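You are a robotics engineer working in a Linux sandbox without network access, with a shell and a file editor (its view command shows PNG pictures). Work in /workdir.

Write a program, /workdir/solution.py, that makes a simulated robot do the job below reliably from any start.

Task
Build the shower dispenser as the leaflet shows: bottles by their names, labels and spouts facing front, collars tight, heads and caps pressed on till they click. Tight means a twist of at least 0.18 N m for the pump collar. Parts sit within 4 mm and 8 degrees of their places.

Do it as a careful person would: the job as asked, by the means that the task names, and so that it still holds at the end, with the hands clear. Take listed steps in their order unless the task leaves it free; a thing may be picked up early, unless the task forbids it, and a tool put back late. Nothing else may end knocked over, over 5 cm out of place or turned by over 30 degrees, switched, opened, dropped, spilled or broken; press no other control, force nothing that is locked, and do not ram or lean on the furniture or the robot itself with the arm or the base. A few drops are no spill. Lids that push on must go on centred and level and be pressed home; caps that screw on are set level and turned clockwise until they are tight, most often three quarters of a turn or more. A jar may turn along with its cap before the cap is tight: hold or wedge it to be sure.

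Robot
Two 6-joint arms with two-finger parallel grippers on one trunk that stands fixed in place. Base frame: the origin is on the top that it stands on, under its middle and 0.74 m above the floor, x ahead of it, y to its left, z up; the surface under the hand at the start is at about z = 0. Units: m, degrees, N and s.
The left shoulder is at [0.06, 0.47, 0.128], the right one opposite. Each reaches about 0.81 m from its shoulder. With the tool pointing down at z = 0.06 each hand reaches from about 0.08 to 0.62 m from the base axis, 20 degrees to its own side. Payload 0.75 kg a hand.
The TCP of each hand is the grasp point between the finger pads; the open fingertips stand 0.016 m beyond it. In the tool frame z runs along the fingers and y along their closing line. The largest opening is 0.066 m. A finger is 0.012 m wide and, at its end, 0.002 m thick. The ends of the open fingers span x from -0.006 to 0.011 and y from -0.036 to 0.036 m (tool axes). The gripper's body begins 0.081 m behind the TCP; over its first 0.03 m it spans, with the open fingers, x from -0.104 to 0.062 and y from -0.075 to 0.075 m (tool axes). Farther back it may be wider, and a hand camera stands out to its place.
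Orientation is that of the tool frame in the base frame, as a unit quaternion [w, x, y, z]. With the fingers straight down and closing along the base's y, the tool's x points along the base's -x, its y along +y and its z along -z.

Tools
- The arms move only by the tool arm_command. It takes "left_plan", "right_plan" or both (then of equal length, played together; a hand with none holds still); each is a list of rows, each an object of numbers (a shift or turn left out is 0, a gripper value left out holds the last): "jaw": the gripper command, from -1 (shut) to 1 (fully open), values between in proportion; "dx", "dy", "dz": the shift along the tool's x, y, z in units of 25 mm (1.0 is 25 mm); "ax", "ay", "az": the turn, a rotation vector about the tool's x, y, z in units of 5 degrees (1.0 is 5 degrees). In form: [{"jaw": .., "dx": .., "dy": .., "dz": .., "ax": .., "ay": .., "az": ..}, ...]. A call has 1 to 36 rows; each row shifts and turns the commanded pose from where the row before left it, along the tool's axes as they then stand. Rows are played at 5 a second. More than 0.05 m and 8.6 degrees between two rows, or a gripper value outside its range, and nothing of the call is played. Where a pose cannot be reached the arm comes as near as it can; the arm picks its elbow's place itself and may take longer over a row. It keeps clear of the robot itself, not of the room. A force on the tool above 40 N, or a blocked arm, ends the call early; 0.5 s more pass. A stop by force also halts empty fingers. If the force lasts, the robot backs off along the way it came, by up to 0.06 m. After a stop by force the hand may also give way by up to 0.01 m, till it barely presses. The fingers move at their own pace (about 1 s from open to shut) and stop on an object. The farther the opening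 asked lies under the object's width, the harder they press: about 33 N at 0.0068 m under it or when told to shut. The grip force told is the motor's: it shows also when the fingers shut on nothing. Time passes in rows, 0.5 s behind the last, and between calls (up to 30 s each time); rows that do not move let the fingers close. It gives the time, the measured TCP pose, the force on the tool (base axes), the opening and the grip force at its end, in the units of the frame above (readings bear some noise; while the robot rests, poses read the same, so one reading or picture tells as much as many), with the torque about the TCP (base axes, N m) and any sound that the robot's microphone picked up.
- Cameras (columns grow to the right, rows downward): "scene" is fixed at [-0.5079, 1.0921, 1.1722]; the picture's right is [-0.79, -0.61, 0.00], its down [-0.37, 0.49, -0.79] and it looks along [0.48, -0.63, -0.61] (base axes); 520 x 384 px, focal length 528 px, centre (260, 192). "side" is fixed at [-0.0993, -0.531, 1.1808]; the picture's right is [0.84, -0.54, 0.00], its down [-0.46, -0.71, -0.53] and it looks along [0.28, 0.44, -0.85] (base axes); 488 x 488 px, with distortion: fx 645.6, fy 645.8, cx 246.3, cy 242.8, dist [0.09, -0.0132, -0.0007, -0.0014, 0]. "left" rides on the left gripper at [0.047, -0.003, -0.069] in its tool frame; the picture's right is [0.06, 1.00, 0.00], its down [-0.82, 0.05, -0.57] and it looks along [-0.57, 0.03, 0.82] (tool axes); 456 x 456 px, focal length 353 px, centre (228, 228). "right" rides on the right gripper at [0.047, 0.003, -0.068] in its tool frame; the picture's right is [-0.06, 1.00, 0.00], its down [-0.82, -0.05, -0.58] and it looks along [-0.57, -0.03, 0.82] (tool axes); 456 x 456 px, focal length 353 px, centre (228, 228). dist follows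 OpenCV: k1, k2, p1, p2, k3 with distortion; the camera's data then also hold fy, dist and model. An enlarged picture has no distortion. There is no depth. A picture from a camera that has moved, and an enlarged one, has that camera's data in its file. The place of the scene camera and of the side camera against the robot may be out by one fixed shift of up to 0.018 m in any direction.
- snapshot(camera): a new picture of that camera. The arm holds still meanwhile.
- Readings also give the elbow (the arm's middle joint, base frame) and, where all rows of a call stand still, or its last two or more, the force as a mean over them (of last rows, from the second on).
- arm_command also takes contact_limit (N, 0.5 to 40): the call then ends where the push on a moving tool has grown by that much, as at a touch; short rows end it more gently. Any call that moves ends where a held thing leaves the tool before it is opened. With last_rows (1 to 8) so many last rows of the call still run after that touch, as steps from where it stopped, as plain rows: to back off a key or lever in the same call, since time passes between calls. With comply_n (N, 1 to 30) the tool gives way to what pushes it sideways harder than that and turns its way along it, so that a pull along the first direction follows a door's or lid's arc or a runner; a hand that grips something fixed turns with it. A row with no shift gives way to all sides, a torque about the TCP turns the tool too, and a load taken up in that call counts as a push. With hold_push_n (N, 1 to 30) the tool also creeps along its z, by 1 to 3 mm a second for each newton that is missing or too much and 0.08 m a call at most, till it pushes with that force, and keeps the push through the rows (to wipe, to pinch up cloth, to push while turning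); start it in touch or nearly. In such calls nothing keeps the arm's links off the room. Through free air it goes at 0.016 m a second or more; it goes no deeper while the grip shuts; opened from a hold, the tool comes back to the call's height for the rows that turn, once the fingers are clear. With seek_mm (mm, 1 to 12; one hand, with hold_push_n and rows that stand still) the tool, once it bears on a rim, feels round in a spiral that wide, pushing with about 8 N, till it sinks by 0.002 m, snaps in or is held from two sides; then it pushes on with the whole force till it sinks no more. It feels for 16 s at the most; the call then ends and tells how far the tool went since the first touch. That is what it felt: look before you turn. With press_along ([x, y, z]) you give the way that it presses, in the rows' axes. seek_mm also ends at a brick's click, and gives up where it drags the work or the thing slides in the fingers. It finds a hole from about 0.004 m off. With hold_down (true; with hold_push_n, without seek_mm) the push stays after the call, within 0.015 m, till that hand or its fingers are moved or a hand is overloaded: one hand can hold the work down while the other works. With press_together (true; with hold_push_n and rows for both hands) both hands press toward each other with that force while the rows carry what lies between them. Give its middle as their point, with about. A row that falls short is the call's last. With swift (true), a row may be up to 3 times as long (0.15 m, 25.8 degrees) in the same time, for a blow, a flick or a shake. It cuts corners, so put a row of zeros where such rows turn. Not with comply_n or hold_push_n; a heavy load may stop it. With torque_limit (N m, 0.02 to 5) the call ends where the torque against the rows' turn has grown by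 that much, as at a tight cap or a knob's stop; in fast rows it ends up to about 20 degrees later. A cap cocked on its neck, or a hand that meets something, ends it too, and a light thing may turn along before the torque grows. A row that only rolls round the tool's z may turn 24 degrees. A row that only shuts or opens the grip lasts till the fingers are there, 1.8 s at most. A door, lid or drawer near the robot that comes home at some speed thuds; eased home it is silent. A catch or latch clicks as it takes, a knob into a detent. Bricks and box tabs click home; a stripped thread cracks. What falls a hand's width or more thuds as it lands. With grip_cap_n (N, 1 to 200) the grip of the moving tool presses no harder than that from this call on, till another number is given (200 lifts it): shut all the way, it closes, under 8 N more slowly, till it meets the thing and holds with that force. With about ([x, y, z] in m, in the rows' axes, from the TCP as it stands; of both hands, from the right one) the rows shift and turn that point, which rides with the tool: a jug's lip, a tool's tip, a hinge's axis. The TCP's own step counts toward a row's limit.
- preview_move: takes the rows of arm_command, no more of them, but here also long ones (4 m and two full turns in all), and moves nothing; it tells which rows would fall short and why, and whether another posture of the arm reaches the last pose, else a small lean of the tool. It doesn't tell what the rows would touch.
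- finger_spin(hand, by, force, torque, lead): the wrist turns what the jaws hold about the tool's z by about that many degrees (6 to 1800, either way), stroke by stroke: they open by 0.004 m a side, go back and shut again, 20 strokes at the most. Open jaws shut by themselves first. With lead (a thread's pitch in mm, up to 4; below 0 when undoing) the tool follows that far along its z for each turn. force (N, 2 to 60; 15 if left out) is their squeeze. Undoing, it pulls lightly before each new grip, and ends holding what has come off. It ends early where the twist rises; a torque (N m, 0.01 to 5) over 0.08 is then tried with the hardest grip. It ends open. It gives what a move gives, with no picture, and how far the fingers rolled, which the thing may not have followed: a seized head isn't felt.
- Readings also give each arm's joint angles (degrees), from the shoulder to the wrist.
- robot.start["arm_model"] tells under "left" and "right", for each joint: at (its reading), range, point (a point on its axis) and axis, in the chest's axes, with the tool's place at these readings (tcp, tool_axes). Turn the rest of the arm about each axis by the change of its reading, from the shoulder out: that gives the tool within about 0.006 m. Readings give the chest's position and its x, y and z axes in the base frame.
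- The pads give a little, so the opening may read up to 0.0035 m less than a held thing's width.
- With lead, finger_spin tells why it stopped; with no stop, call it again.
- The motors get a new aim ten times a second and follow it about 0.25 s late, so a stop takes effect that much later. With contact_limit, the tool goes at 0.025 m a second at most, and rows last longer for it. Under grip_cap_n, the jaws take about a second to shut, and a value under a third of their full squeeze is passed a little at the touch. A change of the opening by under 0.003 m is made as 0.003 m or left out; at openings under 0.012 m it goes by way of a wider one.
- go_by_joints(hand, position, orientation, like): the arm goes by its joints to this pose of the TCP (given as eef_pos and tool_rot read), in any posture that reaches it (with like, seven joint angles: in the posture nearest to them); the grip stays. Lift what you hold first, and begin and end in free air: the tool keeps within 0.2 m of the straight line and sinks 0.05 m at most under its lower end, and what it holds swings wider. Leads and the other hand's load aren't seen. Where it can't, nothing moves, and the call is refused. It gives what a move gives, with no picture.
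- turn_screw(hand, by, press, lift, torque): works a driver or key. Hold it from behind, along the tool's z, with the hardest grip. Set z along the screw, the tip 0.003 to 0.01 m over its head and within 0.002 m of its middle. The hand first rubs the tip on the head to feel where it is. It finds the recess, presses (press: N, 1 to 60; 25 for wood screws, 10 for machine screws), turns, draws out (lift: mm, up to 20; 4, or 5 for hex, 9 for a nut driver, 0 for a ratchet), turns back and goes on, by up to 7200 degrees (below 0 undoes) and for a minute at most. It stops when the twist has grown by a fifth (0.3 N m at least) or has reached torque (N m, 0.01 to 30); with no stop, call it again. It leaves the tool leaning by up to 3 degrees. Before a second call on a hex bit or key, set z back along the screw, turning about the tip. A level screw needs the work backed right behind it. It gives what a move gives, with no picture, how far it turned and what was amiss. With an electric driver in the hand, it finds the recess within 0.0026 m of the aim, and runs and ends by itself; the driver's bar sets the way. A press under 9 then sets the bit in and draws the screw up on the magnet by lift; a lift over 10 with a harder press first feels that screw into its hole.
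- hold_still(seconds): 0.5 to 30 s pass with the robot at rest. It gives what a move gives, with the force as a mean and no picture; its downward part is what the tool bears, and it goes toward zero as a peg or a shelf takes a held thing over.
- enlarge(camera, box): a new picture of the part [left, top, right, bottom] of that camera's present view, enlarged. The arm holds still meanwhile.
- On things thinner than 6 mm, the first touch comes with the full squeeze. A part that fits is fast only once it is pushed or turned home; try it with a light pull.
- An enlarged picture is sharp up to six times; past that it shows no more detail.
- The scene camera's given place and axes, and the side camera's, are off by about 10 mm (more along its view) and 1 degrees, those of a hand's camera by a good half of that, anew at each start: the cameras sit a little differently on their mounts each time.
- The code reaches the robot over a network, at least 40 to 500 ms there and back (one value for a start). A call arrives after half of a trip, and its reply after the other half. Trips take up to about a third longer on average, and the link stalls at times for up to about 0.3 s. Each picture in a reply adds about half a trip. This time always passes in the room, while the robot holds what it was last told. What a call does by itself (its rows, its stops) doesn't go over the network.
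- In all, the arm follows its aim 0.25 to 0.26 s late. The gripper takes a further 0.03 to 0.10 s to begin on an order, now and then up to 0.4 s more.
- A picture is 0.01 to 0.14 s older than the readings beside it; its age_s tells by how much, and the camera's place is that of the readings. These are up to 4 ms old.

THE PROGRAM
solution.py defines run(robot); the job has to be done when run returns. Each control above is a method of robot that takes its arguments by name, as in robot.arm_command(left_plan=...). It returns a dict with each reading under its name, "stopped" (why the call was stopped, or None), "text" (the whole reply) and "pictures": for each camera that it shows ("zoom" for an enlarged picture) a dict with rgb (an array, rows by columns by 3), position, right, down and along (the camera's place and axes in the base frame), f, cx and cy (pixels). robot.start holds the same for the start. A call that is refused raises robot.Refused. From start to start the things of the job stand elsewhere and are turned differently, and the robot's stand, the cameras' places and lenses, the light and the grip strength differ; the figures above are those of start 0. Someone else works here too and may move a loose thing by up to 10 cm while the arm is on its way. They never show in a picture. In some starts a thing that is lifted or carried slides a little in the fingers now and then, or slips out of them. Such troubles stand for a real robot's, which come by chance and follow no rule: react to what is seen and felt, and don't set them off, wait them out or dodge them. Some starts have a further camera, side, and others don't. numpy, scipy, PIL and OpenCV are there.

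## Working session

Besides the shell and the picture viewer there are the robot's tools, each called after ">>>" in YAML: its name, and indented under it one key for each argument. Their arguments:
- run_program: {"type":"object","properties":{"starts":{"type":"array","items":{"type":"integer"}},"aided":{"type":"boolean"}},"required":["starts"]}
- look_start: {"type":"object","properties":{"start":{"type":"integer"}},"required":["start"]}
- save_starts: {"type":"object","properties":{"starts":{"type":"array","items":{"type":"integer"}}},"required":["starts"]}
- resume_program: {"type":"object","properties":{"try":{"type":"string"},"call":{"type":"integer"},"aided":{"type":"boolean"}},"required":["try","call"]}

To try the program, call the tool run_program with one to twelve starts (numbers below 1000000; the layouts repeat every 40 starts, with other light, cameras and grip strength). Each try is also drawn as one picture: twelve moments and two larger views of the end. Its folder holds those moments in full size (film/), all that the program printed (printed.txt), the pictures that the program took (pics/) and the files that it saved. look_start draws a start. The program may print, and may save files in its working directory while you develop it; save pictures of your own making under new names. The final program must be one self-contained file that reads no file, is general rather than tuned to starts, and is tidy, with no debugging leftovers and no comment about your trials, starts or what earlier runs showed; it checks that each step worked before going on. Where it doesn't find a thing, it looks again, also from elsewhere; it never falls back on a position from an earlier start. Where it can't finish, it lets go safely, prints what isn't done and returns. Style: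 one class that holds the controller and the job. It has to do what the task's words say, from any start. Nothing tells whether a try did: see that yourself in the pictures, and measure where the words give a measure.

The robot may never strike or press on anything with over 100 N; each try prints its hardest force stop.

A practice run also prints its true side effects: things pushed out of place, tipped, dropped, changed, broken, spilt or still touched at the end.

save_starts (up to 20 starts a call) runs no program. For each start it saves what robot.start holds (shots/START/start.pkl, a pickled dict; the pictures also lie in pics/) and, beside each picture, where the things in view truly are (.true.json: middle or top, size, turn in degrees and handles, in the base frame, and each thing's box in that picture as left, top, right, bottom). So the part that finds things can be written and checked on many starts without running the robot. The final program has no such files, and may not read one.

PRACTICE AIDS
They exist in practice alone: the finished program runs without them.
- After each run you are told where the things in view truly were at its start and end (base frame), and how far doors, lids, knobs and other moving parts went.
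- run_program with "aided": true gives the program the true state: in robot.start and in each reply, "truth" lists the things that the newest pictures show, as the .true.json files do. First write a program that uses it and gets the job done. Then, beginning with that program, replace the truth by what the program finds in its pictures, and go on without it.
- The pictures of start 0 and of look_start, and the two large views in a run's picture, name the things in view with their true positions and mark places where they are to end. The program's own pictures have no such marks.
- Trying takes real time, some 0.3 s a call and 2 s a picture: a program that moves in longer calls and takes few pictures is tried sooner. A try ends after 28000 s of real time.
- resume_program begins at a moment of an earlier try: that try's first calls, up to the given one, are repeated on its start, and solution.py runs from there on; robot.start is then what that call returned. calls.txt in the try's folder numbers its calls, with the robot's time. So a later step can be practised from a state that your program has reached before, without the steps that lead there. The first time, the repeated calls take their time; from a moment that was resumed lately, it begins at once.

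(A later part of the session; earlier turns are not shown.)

```bash
cd /workdir; cat src/00_head.py src/10_geometry.py src/20_shapes.py
```

```text
"""Builds the shower dispenser with two arms and their hand cameras."""
import itertools
import math
from types import SimpleNamespace as Record

import cv2
import numpy as np
from numpy.linalg import inv, norm, solve
from scipy.spatial.transform import Rotation


# ---------------------------------------------------------------- geometry


def turn(axis, degrees):
    """Pose that turns about the x (0), y (1) or z (2) axis."""
    c, s = math.cos(math.radians(degrees)), math.sin(math.radians(degrees))
    i, j = (axis + 1) % 3, (axis + 2) % 3
    pose = np.eye(4)
    pose[i, i], pose[i, j], pose[j, i], pose[j, j] = c, -s, s, c
    return pose


def at(x=0.0, y=0.0, z=0.0, yaw=0.0):
    pose = turn(2, yaw)
    pose[:3, 3] = x, y, z
    return pose


def frame(rotation, position):
    pose = np.eye(4)
    pose[:3, :3], pose[:3, 3] = rotation[:3, :3], position
    return pose


def inverse(pose):
    return frame(pose[:3, :3].T, -pose[:3, :3].T @ pose[:3, 3])


def apply(pose, points):
    return np.asarray(points) @ pose[:3, :3].T + pose[:3, 3]


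def twist(x):
    """Pose from a shift and a rotation vector."""
    return frame(cv2.Rodrigues(np.asarray(x[3:], float))[0], x[:3])


def untwist(pose):
    return np.concatenate([pose[:3, 3], Rotation.from_matrix(pose[:3, :3]).as_rotvec()])


def bearing(vector):
    return math.degrees(math.atan2(vector[1], vector[0]))


def wrap(degrees):
    return (degrees + 180) % 360 - 180


def tilt(pose):
    return math.degrees(math.acos(np.clip(pose[2, 2], -1, 1)))


def apart(a, b):
    """Level distance between two poses."""
    return norm(a[:2, 3] - b[:2, 3])


def hand_pose(position, heading, lean=0.0, toward=None):
    """Fingers down, the camera looking along heading, the fingers leant toward a bearing."""
    toward = heading if toward is None else toward
    return at(*position, toward) @ turn(1, -lean) @ turn(2, heading - toward) @ turn(1, 180)


# -------------------------------------------------------------- kinematics

UPPER_ARM, FOREARM, HAND, CRANK = 0.30585, 0.3, 0.1997, 11.227
LOWEST = np.array([-150, -85, 32, -130, 14, -168])
HIGHEST = np.array([150, 66, 170, 130, 122, 168])

# What an arm's readings leave out: joint offsets, sag of shoulder, elbow and wrist, the shift
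# of its stand, the shift and turn of its camera, the slant of its stand and the skew of its elbow.
OFFSETS, SAG, STAND, MOUNT = slice(0, 6), slice(6, 9), slice(9, 12), slice(12, 18)
SLANT_X, SLANT_Y, SKEW = 18, 19, 20
ERROR_SPREAD = np.array([5, 1.5, 1.5, 3, 3, 3, 0.5, 0.5, 0.5, 0.05, 0.05, 0.01,
                         0.006, 0.006, 0.012, 0.012, 0.012, 0.012, 0.3, 0.3, 0.3])


def elbow_pose(q):
    return turn(2, q[0]) @ turn(1, q[1] + CRANK) @ at(z=UPPER_ARM)


def forward(q, skew=0.0):
    """Pose of the tool, seen from the shoulder, at these joint angles."""
    fore = elbow_pose(q) @ turn(0, skew) @ turn(1, q[2] - CRANK) @ at(z=FOREARM, yaw=q[3])
    return fore @ turn(1, q[4]) @ at(z=HAND, yaw=q[5])


def backward(pose):
    """Joint angles for a tool pose seen from the shoulder; out of reach, the arm is straight."""
    wrist = pose[:3, 3] - HAND * pose[:3, 2]
    span = min(norm(wrist), UPPER_ARM + FOREARM - 1e-6)
    bend = math.acos((span**2 - UPPER_ARM**2 - FOREARM**2) / (2 * UPPER_ARM * FOREARM))
    rise = math.acos((span**2 + UPPER_ARM**2 - FOREARM**2) / (2 * UPPER_ARM * span))
    waist = bearing(wrist)
    shoulder = math.degrees(math.atan2(math.hypot(*wrist[:2]), wrist[2]) - rise) - CRANK
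    elbow = math.degrees(bend) + CRANK
    rest = (turn(2, waist) @ turn(1, shoulder + elbow))[:3, :3].T @ pose[:3, :3]
    return np.array([waist, shoulder, elbow, bearing(rest[:, 2]), tilt(rest),
                     bearing([-rest[2, 0], rest[2, 1]])])


def joint_errors(q, error):
    upper, fore, hand = np.sin(np.radians([q[1] + CRANK, q[1] + q[2], q[1] + q[2] + q[4]]))
    sag = error[SAG] * [upper + 0.6 * fore, fore + 0.2 * hand, hand]
    return error[OFFSETS] + [0, sag[0], sag[1], 0, sag[2], 0]


def stand_pose(arm, error):
    return at(*(arm.shoulder + error[STAND])) @ turn(0, error[SLANT_X]) @ turn(1, error[SLANT_Y])


def tool_pose(arm, q, error=None):
    """Where the tool truly is when the motors read q."""
    error = arm.error if error is None else error
    return stand_pose(arm, error) @ forward(q + joint_errors(q, error), error[SKEW])


def camera_mount(arm, error=None):
    return arm.mount @ twist((arm.error if error is None else error)[MOUNT])


def motor_angles(arm, pose):
    """What the motors read when the tool is truly at this pose."""
    q = backward(inverse(stand_pose(arm, arm.error)) @ pose)
    q = q - wrap(backward(forward(q, arm.error[SKEW])) - q)
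    return q - joint_errors(q - arm.error[OFFSETS], arm.error)


def within_reach(q):
    return bool((q > LOWEST).all() and (q < HIGHEST).all())


def read_pose(reading, name):
    w, x, y, z = reading[name + "_tool_rot"]
    return frame(Rotation.from_quat([x, y, z, w]).as_matrix(), reading[name + "_eef_pos"])


def jacobian(arm, q, point):
    """Shift (m) and turn (rad) of a point of the tool, in the room, per degree of each joint."""
    here = tool_pose(arm, q) @ at(*point)
    steps = [untwist(inverse(here) @ tool_pose(arm, q + 0.01 * e) @ at(*point)) for e in np.eye(6)]
    return np.kron(np.eye(2), here[:3, :3]) @ np.array(steps).T / 0.01


def calibrate(arm, base):
    """Fit the arm's errors to its camera's sightings of the base and of its own fingers."""
    def misfit(error):
        mount = camera_mount(arm, error)
        rows = []
        for q, seen, weight in arm.sightings:
            camera = mount if q is None else inverse(base) @ tool_pose(arm, q, error) @ mount
            rows.append(weight @ untwist(camera @ seen))
        return np.array(rows)

    for _ in range(4):
        now = misfit(arm.error)
        trust = 1 / np.sqrt(1 + (now**2).sum(1, keepdims=True) / 25)
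        slope = np.array([((misfit(arm.error + 1e-4 * step) - now) * trust).ravel() / 1e-4
                          for step in np.diag(ERROR_SPREAD)]).T
        pull = slope.T @ (now * trust).ravel() + arm.error / ERROR_SPREAD
        arm.error = arm.error - ERROR_SPREAD * solve(slope.T @ slope + np.eye(len(pull)), pull)
    return norm(misfit(arm.error), axis=1)


# ------------------------------------------------------------------ shapes
# A shape has solids (boxes and rods), which hide and obstruct, and edges to look for in
# pictures: rows of a point, its tangent and a sign. With sign 1 the side left of the
# tangent (the inside of a loop seen from above) is the brighter, with -1 the darker.


def line(a, b, count, sign=0):
    a, b = np.array(a, float), np.array(b, float)
    points = a + (b - a) * (np.arange(count)[:, None] + 0.5) / count
    return np.hstack([points, np.tile([*(b - a) / norm(b - a), sign], (count, 1))])


def rectangle(x0, x1, y0, y1, z, along_x, along_y, sign=0):
    corners = [(x0, y0, z), (x1, y0, z), (x1, y1, z), (x0, y1, z), (x0, y0, z)]
    return np.vstack([line(corners[i], corners[i + 1], along_y if i % 2 else along_x, sign)
                      for i in range(4)])


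def ring(x, y, z, radius, count, sign=0):
    angle = np.arange(count) * 2 * np.pi / count
    c, s, one = np.cos(angle), np.sin(angle), np.ones(count)
    return np.c_[x + radius * c, y + radius * s, z * one, -s, c, 0 * one, sign * one]


def box(x0, x1, y0, y1, z0, z1):
    return np.array([[x0, y0, z0], [x1, y1, z1]])


def rod(a, b, radius, count=0, sign=0):
    """A cylinder from a to b, with so many points on either side of its outline."""
    return np.array(a, float), np.array(b, float), radius, count, sign


def shape(edges=(), boxes=(), rods=()):
    girths = [radius * np.sqrt(1 - ((b - a) / norm(b - a)) ** 2) for a, b, radius, _, _ in rods]
    corners = np.vstack([*boxes, *[end + side * girth for part, girth in zip(rods, girths)
                                   for end in part[:2] for side in (1, -1)], *[e[:, :3] for e in edges]])
    return Record(edges=np.vstack([np.zeros((0, 7)), *edges]), boxes=list(boxes), rods=list(rods),
                  bounds=np.array([corners.min(0), corners.max(0)]))


def outline(form, eye):
    """All edges of a shape as seen from eye, hidden or not."""
    edges = [form.edges]
    for a, b, radius, count, sign in form.rods:
        if count:
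            axis = (b - a) / norm(b - a)
            toward = eye - a - axis * ((eye - a) @ axis)
            near = min(radius / norm(toward), 1)
            toward /= norm(toward)
            aside = math.sqrt(1 - near**2) * np.cross(axis, toward)
            right, left = radius * (near * toward + aside), radius * (near * toward - aside)
            edges += [line(a + right, b + right, count, sign), line(b + left, a + left, count, sign)]
    return np.vstack(edges)


def hidden(form, eye, points, margin):
    """Which points the shape, grown by margin, hides from eye."""
    rays = points - eye + 1e-10
    result = np.zeros(len(points), bool)
    for low, high in form.boxes:
        t0, t1 = (low - margin - eye) / rays, (high + margin - eye) / rays
        result |= np.minimum(t0, t1).max(1).clip(0) < np.maximum(t0, t1).min(1).clip(None, 1)
    for a, b, radius, _, _ in form.rods:
        axis = (b - a) / norm(b - a)
        rise, height = rays @ axis, (eye - a) @ axis
        across, offset = rays - rise[:, None] * axis, eye - a - height * axis
        square, dot = (across**2).sum(1), across @ offset
        root = np.sqrt((dot**2 - square * (offset @ offset - (radius + margin) ** 2)).clip(0))
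        t0, t1 = (-margin - height) / rise, (norm(b - a) + margin - height) / rise
        enter = np.maximum((-dot - root) / square, np.minimum(t0, t1)).clip(0)
        result |= enter < np.minimum((root - dot) / square, np.maximum(t0, t1)).clip(None, 1)
    return result


def distance(form, points):
    """How far each point lies outside the shape's solids."""
    result = np.full(len(points), np.inf)
    beyond = [np.maximum(low - points, points - high) for low, high in form.boxes]
    for a, b, radius, _, _ in form.rods:
        axis, offset = (b - a) / norm(b - a), points - (a + b) / 2
        height = offset @ axis
        across = norm(offset - height[:, None] * axis, axis=1)
        beyond.append(np.stack([across - radius, abs(height) - norm(b - a) / 2], 1))
    for gaps in beyond:
        result = np.minimum(result, norm(gaps.clip(0), axis=1) + gaps.max(1).clip(None, 0))
    return result


# The base's frame lies on the table under the middle pocket, x to the back, y to the left.
DECK, KERB, RIM, SHOULDER, PIN = 0.021, 0.027, 0.034, 0.11, 0.1286
PITCH, POST, TROUGH = 0.072, 0.113, -0.056
BASE = shape(
    [rectangle(-0.0777, 0.0376, -0.1247, 0.1247, DECK, 20, 40),
     *[line((0.0376, y, 0.003), (-0.0777, y, 0.003), 10) for y in (-0.1247, 0.1247)],
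     rectangle(-0.074, -0.038, -0.1, 0.1, KERB, 4, 16, 1),
     *[rectangle(-0.028, 0.028, y - 0.028, y + 0.028, RIM, 8, 8, 1) for y in (-PITCH, 0, PITCH)],
     *[ring(0, y, z, r, 10) for y in (-POST, POST) for z, r in ((SHOULDER, 0.0058), (PIN, 0.0034))]],
    [box(-0.0777, 0.0376, -0.1247, 0.1247, 0.003, DECK), box(-0.074, -0.038, -0.1, 0.1, DECK, KERB),
     *[box(-0.028, 0.028, y - 0.028, y + 0.028, DECK, RIM) for y in (-PITCH, 0, PITCH)]],
    [*[rod((0, y, DECK), (0, y, SHOULDER), 0.0058, 16) for y in (-POST, POST)],
     *[rod((0, y, SHOULDER), (0, y, PIN), 0.0034, 6) for y in (-POST, POST)]])

# Corners of a finger (tool x, outward from its pad, tool z): at its tip and at its root.
FINGER_TIP = np.array([[-0.0011, -0.0001, 0.0163], [0.0085, -0.0001, 0.0163],
                       [0.0085, 0.002, 0.0163], [-0.0011, 0.002, 0.0163]])
FINGER_ROOT = np.array([[-0.0183, 0.0047, -0.03], [0.0177, 0.0047, -0.03],
                        [0.0177, 0.0225, -0.03], [-0.0183, 0.0225, -0.03]])


def finger_corners(opening, side):
    return [(corners + [0, opening / 2, 0]) * [1, side, 1] for corners in (FINGER_TIP, FINGER_ROOT)]


def finger_shape(opening):
    edges = []
    for side in (1, -1):
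        tip, root = finger_corners(opening, side)
        for a, b, count in ((root[2], tip[2], 30), (tip[1], tip[0], 10), (tip[0], root[0], 30)):
            edges.append(line(a, b, count, -side))
    return shape(edges)
```

```bash
cd /workdir; cat src/22_parts.py src/24_kinds.py src/30_vision.py
```

```text
# Parts stand upright in their frames, turned as they are to end: labels and spouts toward -x.


def rounded_square(half, corner, z):
    flat = half - corner
    quarter = np.vstack([line((half, -flat, z), (half, flat, z), 7), ring(flat, flat, z, corner, 16)[1:4]])
    return np.vstack([np.c_[apply(side, quarter[:, :3]), apply(side, quarter[:, 3:6]), quarter[:, 6]]
                      for side in SIDES])


SIDES = [turn(2, yaw) for yaw in (0, 90, 180, 270)]
BOTTLE = shape(
    [rounded_square(0.023, 0.009, 0), rounded_square(0.0202, 0.009, 0.0884),
     ring(0, 0, 0.112, 0.0095, 24, -1), ring(0, 0, 0.112, 0.0109, 16)],
    [box(-0.0232, 0.0232, -0.014, 0.014, 0.003, 0.084), box(-0.014, 0.014, -0.0232, 0.0232, 0.003, 0.084),
     box(-0.0175, 0.0175, -0.0175, 0.0175, 0.003, 0.0882)],
    [rod((0, 0, 0.088), (0, 0, 0.112), 0.0109), rod((0, 0, 0.094), (0, 0, 0.108), 0.0119, 6),
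     *[rod(*apply(side, [(0.014, 0.014, 0.003), (0.014, 0.014, 0.084)]), 0.009, 14) for side in SIDES],
     *[rod(*apply(side, [(0.018, -0.013, 0.083), (0.018, 0.013, 0.083)]), 0.005, 7) for side in SIDES]])
GRID = shape([rectangle(-0.013, 0.013, -0.095, 0.095, z, 10, 30, 1) for z in (0.0005, 0.0135)]
             + [rectangle(-0.009, 0.009, y - 0.001, y + 0.001, 0.014, 1, 1, -1)
                for y in np.arange(-0.084, 0.085, 0.008)],
             [box(-0.013, 0.013, -0.095, 0.095, 0.0005, 0.0135)])
BAR = shape([rectangle(-0.02, 0.02, -0.124, 0.124, 0.008, 8, 50)]
            + [ring(0, y, 0.008, 0.0135, 24) for y in (-PITCH, 0, PITCH)]
            + [ring(0, y, 0.008, 0.0042, 10) for y in (-POST, POST)],
            [box(-0.02, 0.02, -0.124, 0.124, 0, 0.008)])
CAP = shape([ring(0, 0, 0, 0.009, 20), ring(0, 0, 0.014, 0.009, 20), ring(0, 0, 0.016, 0.007, 16)],
            rods=[rod((0, 0, 0), (0, 0, 0.014), 0.009, 4), rod((0, 0, 0.014), (0, 0, 0.016), 0.007)])
FLANGE = 0.097
PUMP = shape([ring(0, 0, FLANGE, 0.0115, 24, -1), ring(0, 0, FLANGE + 0.002, 0.0115, 24, -1),
              ring(0, 0, 0.117, 0.003, 10, 1), ring(0, 0, 0.1257, 0.003, 10, 1)],
             rods=[rod((0, 0, 0), (0, 0, FLANGE), 0.002, 16),
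                   rod((0, 0, FLANGE), (0, 0, FLANGE + 0.002), 0.0115),
                   rod((0, 0, FLANGE + 0.002), (0, 0, 0.116), 0.006, 6, -1),
                   rod((0, 0, 0.117), (0, 0, 0.1257), 0.003, 5, 1)])
COLLAR = shape([ring(0, 0, 0.016, 0.015, 24), ring(0, 0, 0.016, 0.0067, 24, -1)],
               rods=[rod((0, 0, 0), (0, 0, 0.016), 0.016)])
HEAD = shape([ring(0, 0, 0, 0.0105, 20, -1), ring(0, 0, 0.015, 0.0105, 20, -1),
              ring(0, 0, 0.018, 0.009, 20),
              *[rectangle(-0.0395, -0.011, -0.0037, 0.0037, z, 10, 3, -1) for z in (0.0115, 0.017)]],
             [box(-0.0395, -0.01, -0.0037, 0.0037, 0.0115, 0.017)],
             [rod((0, 0, 0), (0, 0, 0.015), 0.0105, 4, -1), rod((0, 0, 0.015), (0, 0, 0.018), 0.009)])
RACK_TOP, RACK_PITCH = 0.108, 0.05
RACK = shape([rectangle(-0.04, 0.04, -0.085, 0.085, z, 8, 16) for z in (0, 0.006)]
             + [rectangle(-0.025, 0.025, -0.085, 0.085, RACK_TOP, 8, 24)]
             + [line((x, y, 0.006), (x, y, RACK_TOP), 10) for x in (-0.025, 0.025) for y in (-0.085, 0.085)],
             [box(-0.04, 0.04, -0.085, 0.085, 0, 0.006), box(-0.025, 0.025, -0.085, 0.085, 0.006, RACK_TOP)])
LEAFLET_LEAN = turn(1, 28)
LEAFLET = shape([line((0, -0.21, 0), (0, 0.21, 0), 40),
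                 *[line((0, y, 0), (0, y, 0.297), 30) for y in (-0.21, 0.21)]],
                [box(0, 0.02, -0.21, 0.21, 0, 0.3)])
MAST = shape(rods=[rod((0, 0, 0), (0, 0, 0.052), 0.048), rod((0, 0, 0.052), (0, 0, 0.125), 0.04),
                   rod((-0.012, 0, 0.125), (-0.16, 0, 0.57), 0.02)])


def kind(name, form, width, tip, step, period, seats, lift=0.045):
    """A kind of part: how wide it is where it is gripped, how high the fingertips then stand, the
    step between the headings it can be gripped at, the turn that leaves it the same, its seats
    on the base and how far it is lowered into them."""
    return Record(name=name, form=form, width=width, tip=tip, headings=range(0, 360, step),
                  period=period, seats=seats, lift=lift)


FLOOR, NECK = 0.022, 0.134
POCKETS = (PITCH, 0, -PITCH)
DRIP_GRID = kind("drip grid", GRID, 0.026, 0.0075, 180, 180, [at(TROUGH, 0, FLOOR)])
SHAMPOO, CONDITIONER, SHOWER_GEL = BOTTLES = [
    kind(name, BOTTLE, 0.046, 0.06, 180, 360, [at(0, y, FLOOR)], 0.125)
    for name, y in zip(("shampoo", "conditioner", "shower gel"), POCKETS)]
LOCK_BAR = kind("lock bar", BAR, 0.04, 0.0015, 180, 180, [at(z=SHOULDER)])
LOCK_CAP = kind("lock cap", CAP, 0.018, 0.003, 15, 15, [at(0, y, SHOULDER + 0.008) for y in (POST, -POST)])
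SOAP_PUMP = kind("pump", PUMP, 0.012, 0.1015, 15, 15, [at(0, y, NECK - FLANGE) for y in POCKETS], 0.112)
PUMP_COLLAR = kind("collar", COLLAR, 0.032, 0.003, 15, 15, [at(0, y, NECK - 0.012) for y in POCKETS], 0.06)
PUMP_HEAD = kind("pump head", HEAD, 0.021, 0.002, 15, 360, [at(0, y, NECK + 0.021) for y in POCKETS])
PUMP_HEAD.headings = [heading for heading in PUMP_HEAD.headings if abs(heading % 180 - 90) <= 45]

# ------------------------------------------------------------------ vision

TABLE_COLOUR = np.array([125, 155, 178], np.float32)


def camera_frame(picture):
    u, _, v = np.linalg.svd(np.c_[picture["right"], picture["down"], picture["along"]])
    return frame(u @ v, picture["position"])


def make_view(arm, picture, opening):
    """A hand camera's picture, with the motor angles and finger opening that go with it."""
    smooth = cv2.GaussianBlur(np.asarray(picture["rgb"], np.float32), (0, 0), 0.7)
    q = backward(at(*-arm.shoulder) @ camera_frame(picture) @ inverse(arm.mount))
    return place_view(Record(arm=arm, q=q, opening=opening, rgb=smooth, tone=np.log(smooth + 40),
                             f=picture["f"], centre=np.array([picture["cx"], picture["cy"]]) - 0.5,
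                             colours=None))


def place_view(view):
    """Bring the view's pose, and the part of it that the fingers leave free, up to date."""
    mount = camera_mount(view.arm)
    view.pose = tool_pose(view.arm, view.q) @ mount
    view.free = np.ones(view.rgb.shape[:2], np.uint8)
    for side in (1, -1):
        tip, root = finger_corners(view.opening, side)
        corners = pixels(view, apply(inverse(mount), np.vstack([tip, tip + 1.3 * (root - tip)])))
        cv2.fillConvexPoly(view.free, cv2.convexHull(corners.round().astype(np.int32)), 0)
    view.free = cv2.erode(view.free, np.ones((9, 9), np.uint8), borderValue=0)
    return view


def pixels(view, points):
    """Picture coordinates of points given in the camera's frame."""
    return points[..., :2] / np.maximum(points[..., 2:], 1e-3) * view.f + view.centre


def sample(image, where, method=cv2.INTER_LINEAR):
    where = where.astype(np.float32)
    return cv2.remap(image, where[..., 0], where[..., 1], method)


def visible_edges(view, form, pose, others=()):
    """Edge points of a shape that the view shows, with their pixels, normals and signs."""
    relative = inverse(view.pose) @ pose
    eye = inverse(relative)[:3, 3]
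    edges = outline(form, eye)
    points = edges[:, :3]
    where = pixels(view, apply(relative, points))
    tangent = pixels(view, apply(relative, points + 1e-4 * edges[:, 3:6])) - where
    normal = tangent[:, ::-1] * [1, -1] / (norm(tangent, axis=1, keepdims=True) + 1e-12)
    keep = (sample(view.free, where[None], cv2.INTER_NEAREST)[0] > 0)
    keep &= ~hidden(form, eye, points, -0.0001)
    for other, place in others:
        into = inverse(place) @ pose
        keep &= ~hidden(other, apply(into, eye), apply(into, points), 0.0005)
    return Record(index=np.flatnonzero(keep), points=points[keep], where=where[keep],
                  normal=normal[keep], sign=edges[keep, 6])


def nearest_edges(view, edges, reach):
    """For each edge point, how far along its normal the picture has an edge, and how clear a one."""
    steps = np.arange(-reach - 1, reach + 1.01, 0.5)
    across = edges.where[:, None] + edges.normal[:, None] * steps[:, None]
    along = edges.normal[:, None, ::-1] * [1, -1]
    profile = sum(sample(view.tone, across + k * along, cv2.INTER_CUBIC) for k in (-1.5, 0, 1.5)) / 3
    change = profile[:, 2:] - profile[:, :-2]
    inside = ((across > 3) & (across < np.array(view.free.shape[::-1]) - 4)).all(2)[:, 1:-1]
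    strength = norm(change, axis=2) * (change.sum(2) * edges.sign[:, None] >= 0) * inside
    before, here, after = strength[:, :-2], strength[:, 1:-1], strength[:, 2:]
    score = (here >= before) * (here > after) * here * np.exp(-0.5 * (steps[2:-2] / reach) ** 2)
    best = np.arange(len(score)), score.argmax(1)
    shift = 0.25 * (before - after)[best] / np.minimum((before - 2 * here + after)[best], -1e-6)
    found = score[best] > 0
    return (steps[2:-2][best[1]] + shift) * found, np.minimum(here[best] / 0.08, 1) * found


def fit(views, form, pose, spread, reaches=(6, 4, 3, 2, 2), others=(), prior=None):
    """Move a shape until its edges lie on those in the views.

    spread is how far it may leave its prior pose along (m) and about (degrees) its own axes.
    The result's quality is the share of its visible edge points that were found.
    """
    prior = pose if prior is None else prior
    stiffness = np.diag(1 / (np.r_[spread[:3], np.radians(spread[3:])] + 1e-6) ** 2)
    result = Record(pose=pose, quality=0.0, count=0, information=np.zeros((6, 6)))
    for reach in reaches:
        rows = [np.zeros((0, 8))]
        for view in views:
            edges = visible_edges(view, form, pose, others)
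            if len(edges.points):
                relative = inverse(view.pose) @ pose
                seen = apply(relative, edges.points)
                depth = -(edges.normal * seen[:, :2]).sum(1) / seen[:, 2]
                shift = np.c_[edges.normal, depth] * view.f / seen[:, 2:] @ relative[:3, :3]
                rows.append(np.column_stack([shift, np.cross(edges.points, shift),
                                             *nearest_edges(view, edges, reach)]))
        rows = np.vstack(rows)
        if len(rows) < 8:
            return result
        slope, gap, clear = rows[:, :6], rows[:, 6], rows[:, 7]
        away, step = untwist(inverse(prior) @ pose), np.zeros(6)
        for scale in (1, 0.6, 0.4, 0.3, 0.3):
            weighted = slope.T * clear / (1 + ((gap - slope @ step) / (scale * reach)) ** 2) ** 2
            step = solve(weighted @ slope + stiffness, weighted @ gap - stiffness @ away)
        pose = pose @ twist(step)
        result = Record(pose=pose, quality=np.mean(clear * (abs(gap - slope @ step) < 0.4 * reach)),
                        count=len(rows), information=weighted @ slope)
    return result


def edge_maps(view):
    """How much of an edge the picture has at each pixel, for twelve directions."""
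    gx = cv2.Sobel(view.tone, cv2.CV_32F, 1, 0, scale=1 / 8)
    gy = cv2.Sobel(view.tone, cv2.CV_32F, 0, 1, scale=1 / 8)
    xx, xy, yy = (gx * gx).sum(2), (gx * gy).sum(2), (gy * gy).sum(2)
    direction = 0.5 * np.arctan2(2 * xy, xx - yy)
    strength = (xx + yy) / (xx + yy + 0.06**2) * view.free
    return [cv2.GaussianBlur(strength * (np.cos(direction - k * np.pi / 12) ** 12 - 0.25), (0, 0), 1.5)
            for k in range(12)]


def peaks(score, window):
    """Rows and columns of a map's local maxima, the highest first."""
    places = np.argwhere(score >= cv2.dilate(score, np.ones((window, window), np.uint8)))
    return places[np.argsort(-score[tuple(places.T)])]


def slide(view, form, poses, axes, reach, others=()):
    """Shift each pose along two axes to where its edges match the view; the best come first."""
    maps, scored = np.array(edge_maps(view)), []
    for pose in poses:
        edges = visible_edges(view, form, pose, others)
        if len(edges.points) >= 8:
            layers = (np.arctan2(*edges.normal.T[::-1]) * 12 / np.pi).round().astype(int) % 12
            seen = apply(inverse(view.pose) @ pose, edges.points).astype(np.float32)
            count = int(np.clip(1.4 * reach * view.f / np.median(seen[:, 2]), 3, 45))
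            shifts = np.dstack(np.meshgrid(*[np.linspace(-reach, reach, count)] * 2)) @ axes
            where = pixels(view, seen + np.float32(shifts @ view.pose[:3, :3])[:, :, None])
            where = where.round().astype(int).clip(0, np.array(view.free.shape[::-1]) - 1)
            score = maps[layers, where[..., 1], where[..., 0]].sum(2)
            scored += [(score[i, j], at(*shifts[i, j]) @ pose) for i, j in peaks(score, 5)[:4]]
    return [pose for _, pose in sorted(scored, key=lambda item: -item[0])]


def best_fit(view, form, starts, prior, spread, others=()):
    depth = norm(apply(prior, form.bounds.mean(0)) - view.pose[:3, 3])
    fine = max(2, round(0.0008 * view.f / depth))
    return max((fit([view], form, start, spread, (2 * fine, 2 * fine, fine + 1, fine, fine), others, prior)
                for start in [prior] + starts[:4]), key=lambda found: found.quality)


def refit(view, form, pose, spread, others=()):
    """Fit a shape that stands near a pose, from the best starts that spread allows."""
    step = math.degrees(0.003 / abs(form.bounds[:, :2]).max())
    turns, rises = int(2 * spread[5] / step), int(2.1 * spread[2] / 0.003)
    poses = [pose @ at(z=0.003 * i, yaw=step * k)
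             for i in range(-rises, rises + 1) for k in range(-turns, turns + 1)]
    return best_fit(view, form, slide(view, form, poses, np.eye(3)[:2], 3 * spread[0], others),
                    pose, spread, others)


def table_colour(view):
    """The colour of the bare table in a view; it tells the view's light."""
    colours = view.rgb[::4, ::4][view.free[::4, ::4] > 0] + 1
    red, green, blue = colours.T
    bluish = colours[(blue > 1.15 * red) & (green > 1.05 * red) & (blue > 0.98 * green) & (green > 50)]
    return np.median(bluish, 0) if len(bluish) > 600 else TABLE_COLOUR


def sighting(q, view, found, slack=0.0003):
    """A fitted pose in the camera's frame, with its weight."""
    spread = 4 * inv(found.information + np.diag([1e2] * 3 + [1.0] * 3))
    spread += np.diag(np.repeat([slack, 4 * slack], 3) ** 2)
    return q, inverse(view.pose) @ found.pose, np.linalg.cholesky(inv(spread)).T


def sight_fingers(arm, views):
    """Find the camera's place on the hand from the fingers, which stay sharp in the mean picture."""
    mean = np.mean([view.rgb for view in views], 0)
    view = Record(tone=np.log(mean + 200) * 3, free=np.pad(np.ones_like(views[0].free)[8:, 8:], 4),
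                  f=views[0].f, centre=views[0].centre, pose=arm.mount)
    form = finger_shape(views[0].opening)
    found = max((fit([view], form, at(*arm.mount[:3, 2] * farther), (0.01,) * 3 + (0.3,) * 3,
                     (50, 30, 15, 8, 4, 3), prior=np.eye(4))
                 for farther in np.arange(-0.03, 0.031, 0.01)), key=lambda f: f.quality * f.count)
    return sighting(None, view, found, 0.0005)


def sight_base(view, guess, rough):
    """Fit the base freely in one view."""
    starts = [guess]
    if rough:
        toward = (guess[:3, 3] - view.pose[:3, 3]) / norm(guess[:3, 3] - view.pose[:3, 3])
        starts = slide(view, BASE, [at(*toward * nearer) @ guess @ turn(2, yaw)
                                    for yaw in np.arange(-6, 7, 2)
                                    for nearer in np.arange(-0.03, 0.031, 0.01)],
                       view.pose[:3, :2].T, 0.024)[:6]
    return max((fit([view], BASE, start, (0.03,) * 3 + (6,) * 3, (6, 6, 4, 4, 3, 2, 2))
                for start in starts or [guess]), key=lambda found: found.quality)


def spot_base(views):
    """Where the dark grey base is, roughly, and the view that shows it best."""
    xs, ys = np.arange(0.1, 0.45, 0.004), np.arange(-0.35, 0.35, 0.004)
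    grid = np.stack([*np.meshgrid(xs, ys, indexing="ij"), np.full((len(xs), len(ys)), 0.02)], -1)
    best = []
    for view in views:
        tone = np.log((view.rgb + 5) / (table_colour(view) + 5))
        warmth = tone[..., 0] - tone[..., 2]
        grey = ((warmth > 0.17) & (warmth < 0.8) & (tone[..., 1] < -0.3)).astype(np.float32)
        above = sample((grey - 0.5) * view.free, pixels(view, apply(inverse(view.pose), grid)))
        score = cv2.blur(above, (62, 29)) - 0.78 * cv2.blur(above, (72, 39))
        x, y, _ = grid[np.unravel_index(score.argmax(), score.shape)]
        best.append((score.max(), at(x + 0.02, y), view))
    return max(best, key=lambda item: item[0])[1:]
```

```bash
cd /workdir; cat src/35_motion.py src/37_planning.py src/40_job.py
```

```text
# ------------------------------------------------------------------ motion

OPEN, JAW_ROOM = 0.066, 0.016
JITTER = np.array([0.06, 0.05, 0.08, 0.2, 0.2, 0.2])  # degrees of change that do not count as a move
# The robot stops solving for its joints once it is near; a shiver of the wrist makes it finish.
SHIVER = [{"az": 0.15}, {"az": -0.3}, {"az": 0.15}]
REST = [{"dz": 0.0}]


def make_arm(name, start):
    side = 1 if name == "left" else -1
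    pose = read_pose(start, name)
    arm = Record(name=name, side=side, shoulder=np.array([0.06, 0.47 * side, 0.128]),
                 mount=inverse(pose) @ camera_frame(start["pictures"][name]), error=0 * ERROR_SPREAD,
                 sightings=[], direction=np.zeros(6), bias=np.zeros(6), opening=OPEN, held=None,
                 parked=False)
    arm.q = arm.command = backward(at(*-arm.shoulder) @ pose)
    return arm


def lead(q, direction):
    """Degrees by which each joint's command must lead it, against gravity and friction."""
    upper, fore = np.sin(np.radians([q[1] + CRANK, q[1] + q[2]]))
    gravity = np.array([0, -1.0 * (upper + 0.6 * fore), -0.35 * fore, 0, 0, 0])
    return gravity + direction * [0.07, 0.62 + 0.5 * upper, 0.26, 0.03, 0.08, 0.0]


def outlook(arm, inward, radius, height, lean=0.0):
    """Posture with the arm swung inward by so many degrees and the hand looking outward."""
    swing = -arm.side * inward
    return backward(turn(2, swing) @ hand_pose((radius, 0, height - arm.shoulder[2]), 0, lean))


def straight(arm, start, end):
    """Postures that take the tool along a line."""
    step = untwist(inverse(start) @ end)
    count = 2 + int(norm(step[:3]) / 0.02)
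    return [motor_angles(arm, start @ twist(step * t)) for t in np.linspace(0, 1, count)[1:]]


def paced(way, speed):
    """One posture per row along a way, easing in and out."""
    way = np.array(way)
    steps = np.diff(way, axis=0)
    effort = []
    for q, step in zip(way, steps):
        rates = [untwist(inverse(forward(q + t * step)) @ forward(q + (t + 0.01) * step)) * 100
                 for t in (0, 0.5, 1)]
        effort.append(max(max(norm(rate[:3]) * 5 / speed, norm(rate[3:]) / 0.11) for rate in rates))
    marks = np.cumsum([0] + effort)
    count = int(marks[-1]) + 2
    pace = np.r_[0.5, np.ones(count - 2), 0.5]
    return np.array([np.interp(np.cumsum(pace) * marks[-1] / pace.sum(), marks, joint)
                     for joint in way.T]).T


def row(start, end):
    step = untwist(inverse(forward(start)) @ forward(end))
    values = np.r_[step[:3] / 0.025, np.degrees(step[3:]) / 5]
    return dict(zip(("dx", "dy", "dz", "ax", "ay", "az"), values.tolist()))


def gaze(arm, target, roll, lean, distance, lowest, aim=27):
    """A posture from which the camera sees target, aim degrees off the line of the fingers."""
    toward = bearing(target - arm.shoulder)
    sight = arm.mount[:3, 3] + distance * turn(1, -aim)[:3, 2]
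    for more in range(0, 70, 3):
        pose = hand_pose(target, toward + roll, lean + more, toward) @ at(*-sight)
        pose[2, 3] = max(pose[2, 3], lowest)
        if within_reach(motor_angles(arm, pose)):
            return motor_angles(arm, pose)
    return None



# ---------------------------------------------------------------- planning

# Balls (x, y, z, radius in the tool's frame) that amply cover the hand's rail, cameras and wrist.
HAND_BALLS = np.array([*[(x, y, -0.1, 0.026) for x in (-0.012, 0.012) for y in np.linspace(-0.06, 0.06, 7)],
                       (0.052, 0, -0.08, 0.022), (0.045, 0, -0.105, 0.026), (-0.045, 0, -0.12, 0.031),
                       (-0.08, 0, -0.12, 0.038), (0, 0, -0.15, 0.05), (0, 0, -0.2, 0.046)])


def grasp(kind, heading, lean):
    """The tool's pose in the frame of a part; at heading 0 the fingers close along its x."""
    pads = kind.tip + 0.005 * (math.cos(math.radians(lean)) + abs(math.sin(math.radians(lean))))
    return hand_pose((0, 0, pads), heading + 90, lean) @ at(-0.0033, 0, -0.0113)


def arm_balls(arm, q, opening):
    """Balls that cover the forearm, the hand and its fingers, in the room."""
    balls = [HAND_BALLS]
    for side in (1, -1):
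        tip, root = finger_corners(opening, side)
        balls += [np.c_[tip + t * (root - tip), np.zeros(4)] for t in (0, 0.2, 0.45, 0.7, 1)]
        balls += [[(0, side * (opening / 2 + 0.016), z, 0.024)] for z in (-0.05, -0.072)]
    balls = np.vstack(balls)
    balls[:, :3] = apply(tool_pose(arm, q), balls[:, :3])
    elbow = (stand_pose(arm, arm.error) @ elbow_pose(q + arm.error[OFFSETS]))[:3, 3]
    return np.vstack([balls, np.linspace(balls[len(HAND_BALLS) - 1], [*elbow, 0.046], 7)[1:]])


def clearances(obstacles, balls):
    """For each set of balls, its least distance from the obstacles."""
    flat = np.reshape(balls, (-1, 4))
    gaps = np.ones(len(flat))
    for form, pose in obstacles:
        points = apply(inverse(pose), flat[:, :3])
        near = ((points > form.bounds[0] - 0.08) & (points < form.bounds[1] + 0.08)).all(1)
        gaps[near] = np.minimum(gaps[near], distance(form, points[near]) - flat[near, 3])
    return gaps.reshape(len(balls), -1).min(1) if len(balls) else gaps


def holds(arms, kind, pose, lift, obstacles):
    """The ways to hold a part that stands at pose and to lift it, the best of each sort.

    A part that is taken by a hold of one sort can be set down by any other of that sort.
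    """
    found = []
    for arm, heading, lean in itertools.product(arms, kind.headings, range(-40, 41, 10)):
        if norm(pose[:2, 3] - arm.shoulder[:2]) < 0.75:
            tool = pose @ grasp(kind, heading, lean)
            low = motor_angles(arm, tool)
            if within_reach(low) and within_reach(high := motor_angles(arm, at(z=lift) @ tool)):
                strain = max(0, 55 - high[2]) / 30 + max(0, 35 - low[4]) / 20 + abs(low[3]) / 150
                found.append(Record(arm=arm, heading=heading, lean=lean, q=low,
                                    cost=(lean / 30) ** 2 + strain + max(0, abs(low[5]) - 130) / 60))
    gaps = clearances(obstacles, [arm_balls(hold.arm, hold.q, kind.width + JAW_ROOM) for hold in found])
    for hold, gap in zip(found, gaps):
        hold.cost += (max(0, 0.008 - gap) / 0.004) ** 2 if gap > 0.001 else np.inf
    return {(hold.arm.name, hold.heading % kind.period, hold.lean): hold
            for hold in sorted(found, key=lambda hold: -hold.cost) if hold.cost < np.inf}


def best_pair(first, second):
    """The cheapest two holds of one sort, with their cost."""
    pairs = [(first[sort].cost + second[sort].cost, first[sort], second[sort])
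             for sort in first if sort in second]
    return min(pairs, key=lambda pair: pair[0], default=(np.inf, None, None))


def raised(arm, q, height):
    """Postures that take the tool straight up to a height, as far as the arm allows."""
    tool = tool_pose(arm, q)
    way = straight(arm, tool, at(z=max(height - tool[2, 3], 0)) @ tool)
    return [np.clip(posture, LOWEST, HIGHEST) for posture in way]


def route(arm, goal, obstacles):
    """A way from the arm's posture to another: up, across and down, clear of the obstacles."""
    load = np.zeros((0, 3))
    if arm.held:
        corners = np.linspace(*arm.held.kind.form.bounds, 5)
        load = apply(arm.held.in_hand, list(itertools.product(*corners.T)))
    hang = load[:, 2].max(initial=0.016)
    across = apart(tool_pose(arm, arm.q), tool_pose(arm, goal)) + 0.002 * abs(goal - arm.q)[3:].max()
    scored = []
    for height, tuck in itertools.product((0, 0.14, 0.2, 0.25, 0.3), (0, 0.5)):
        if height or across < 0.06:
            up, down = raised(arm, arm.q, height + hang), raised(arm, goal, height + hang)[::-1]
            middle = (up[-1] + down[0]) / 2
            middle[[1, 2, 4]] += tuck * (outlook(arm, 0, 0.25, min(height + hang, 0.32)) - middle)[[1, 2, 4]]
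            way = [*up, middle, *down, goal]
            steps = [*up, *np.linspace(up[-1], middle, 12), *np.linspace(middle, down[0], 12), *down]
            gaps = clearances(obstacles, [
                np.vstack([arm_balls(arm, q, arm.opening),
                           np.c_[apply(tool_pose(arm, q), load), np.zeros(len(load))]]) for q in steps])
            risk = ((0.03 - gaps[len(up):-len(down)]).clip(0) / 0.01) ** 2
            scored.append((risk.max() + 10 * (gaps.min() < 0.002) + 3 * height + tuck, way))
            if scored[-1][0] < 3 * height + tuck + 0.1:
                break
    return min(scored, key=lambda item: item[0])[1]

class Builder:
    def __init__(self, robot):
        self.robot = robot
        self.reading = robot.start
        self.arms = [make_arm(name, robot.start) for name in ("left", "right")]
        self.base = np.eye(4)
        self.views, self.parts, self.fixtures = [], [], [(MAST, np.eye(4))]

    def send(self, arm, rows, **options):
        for first in range(0, len(rows), 36):
            plan = {arm.name + "_plan": rows[first:first + 36]}
            self.note(self.robot.arm_command(**plan, **options))
            if self.reading["stopped"]:
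                print("stopped:", self.reading["stopped"])
                arm.command = arm.q
                return False
        return True

    def note(self, reading):
        self.reading = reading
        for arm in self.arms:
            arm.q = backward(at(*-arm.shoulder) @ read_pose(reading, arm.name))
            arm.opening = reading[arm.name + "_gripper_width"]

    def follow(self, arm, way, speed=0.17, ending=REST, learn=0.7, **options):
        rows, last = [], arm.q
        for q in paced([arm.q, *way], speed):
            moved = abs(q - last) > JITTER
            arm.direction = np.where(moved, np.sign(q - last), arm.direction)
            last = np.where(moved, q, last)
            command = q + arm.bias + lead(q, arm.direction)
            rows.append(row(arm.command, command))
            arm.command = command
        done = self.send(arm, rows + ending, **options)
        if done:
            arm.bias = arm.bias + learn * (way[-1] - arm.q)
        return done

    def set_jaw(self, arm, opening, **options):
        self.send(arm, [{"jaw": float(np.clip(2 * opening / OPEN - 1, -1, 1))}], **options)

    def look(self, arm):
        picture = self.robot.snapshot(camera=arm.name)["pictures"][arm.name]
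        return make_view(arm, picture, arm.opening)

    def look_from(self, arm, postures):
        views = []
        for q in postures:
            if q is not None:
                self.follow(arm, [q])
                views.append(self.look(arm))
        return views

    def survey(self, arm):
        arm.parked = False
        views = self.look_from(arm, [outlook(arm, inward, 0.17, 0.3, -8) for inward in (-12, 25, 62, 100)]
                               + [outlook(arm, inward, 0.33, 0.3) for inward in (85, 65)])
        arm.sightings = [sight_fingers(arm, views)]
        calibrate(arm, self.base)
        guess, view = spot_base([place_view(view) for view in views[-2:]])
        if arm is self.arms[0]:
            self.base = guess
        target = guess[:3, 3] + [-0.02, 0, 0.02]
        close = self.look_from(arm, [
            gaze(arm, target, arm.side * roll, lean, distance, 0.2)
            for roll, lean, distance in ((150, 20, 0.33), (80, 10, 0.33), (0, 0, 0.31),
                                         (0, 25, 0.4), (-80, 10, 0.33), (-155, 35, 0.36))])
        for rough, batch in ((True, [view] + close), (False, views + close)):
            fits = [sight_base(view, spot_base([view])[0] if rough else self.base, rough) for view in batch]
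            arm.sightings[1:] = [sighting(view.q, view, found) for view, found in zip(batch, fits)
                                 if found.quality > 0.55 and found.count > 130]
            calibrate(arm, self.base)
            if arm is self.arms[0]:
                self.base = at(*-arm.error[STAND][:2]) @ self.base
            misfit = calibrate(arm, self.base)
            print(arm.name, np.round([f.quality for f in fits], 2), misfit.round(1))
            for view in views + close:
                place_view(view)
        self.views += views + close
        self.views += self.look_from(arm, [outlook(arm, inward, 0.31, 0.3) for inward in (42, 20, -2)])
        self.park(arm)

    def park(self, arm):
        if not arm.parked:
            self.follow(arm, route(arm, outlook(arm, 15, 0.2, 0.28), self.obstacles()), ending=[])
            arm.parked = True

    def obstacles(self, without=None):
        held = [arm.held for arm in self.arms] + [without]
        return self.fixtures + [(part.kind.form, part.pose) for part in self.parts
                                if not any(part is other for other in held)]

    def travel(self, arm, q):
        self.park(self.arms[arm is self.arms[0]])
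        arm.parked = False
        return self.follow(arm, route(arm, q, self.obstacles()))

    def glide(self, arm, pose, speed=0.06, **options):
        return self.follow(arm, straight(arm, tool_pose(arm, arm.q), pose), speed,
                           SHIVER + REST, **options)

    def prepare(self):
        self.park(self.arms[1])
        for arm in self.arms:
            self.survey(arm)
        shift = np.mean([arm.error[STAND] for arm in self.arms], 0) * [1, 1, 0]
        self.base = at(*-shift) @ self.base
        for arm in self.arms:
            calibrate(arm, self.base)
        for view in self.views:
            place_view(view)
        self.fixtures.append((BASE, self.base))
```

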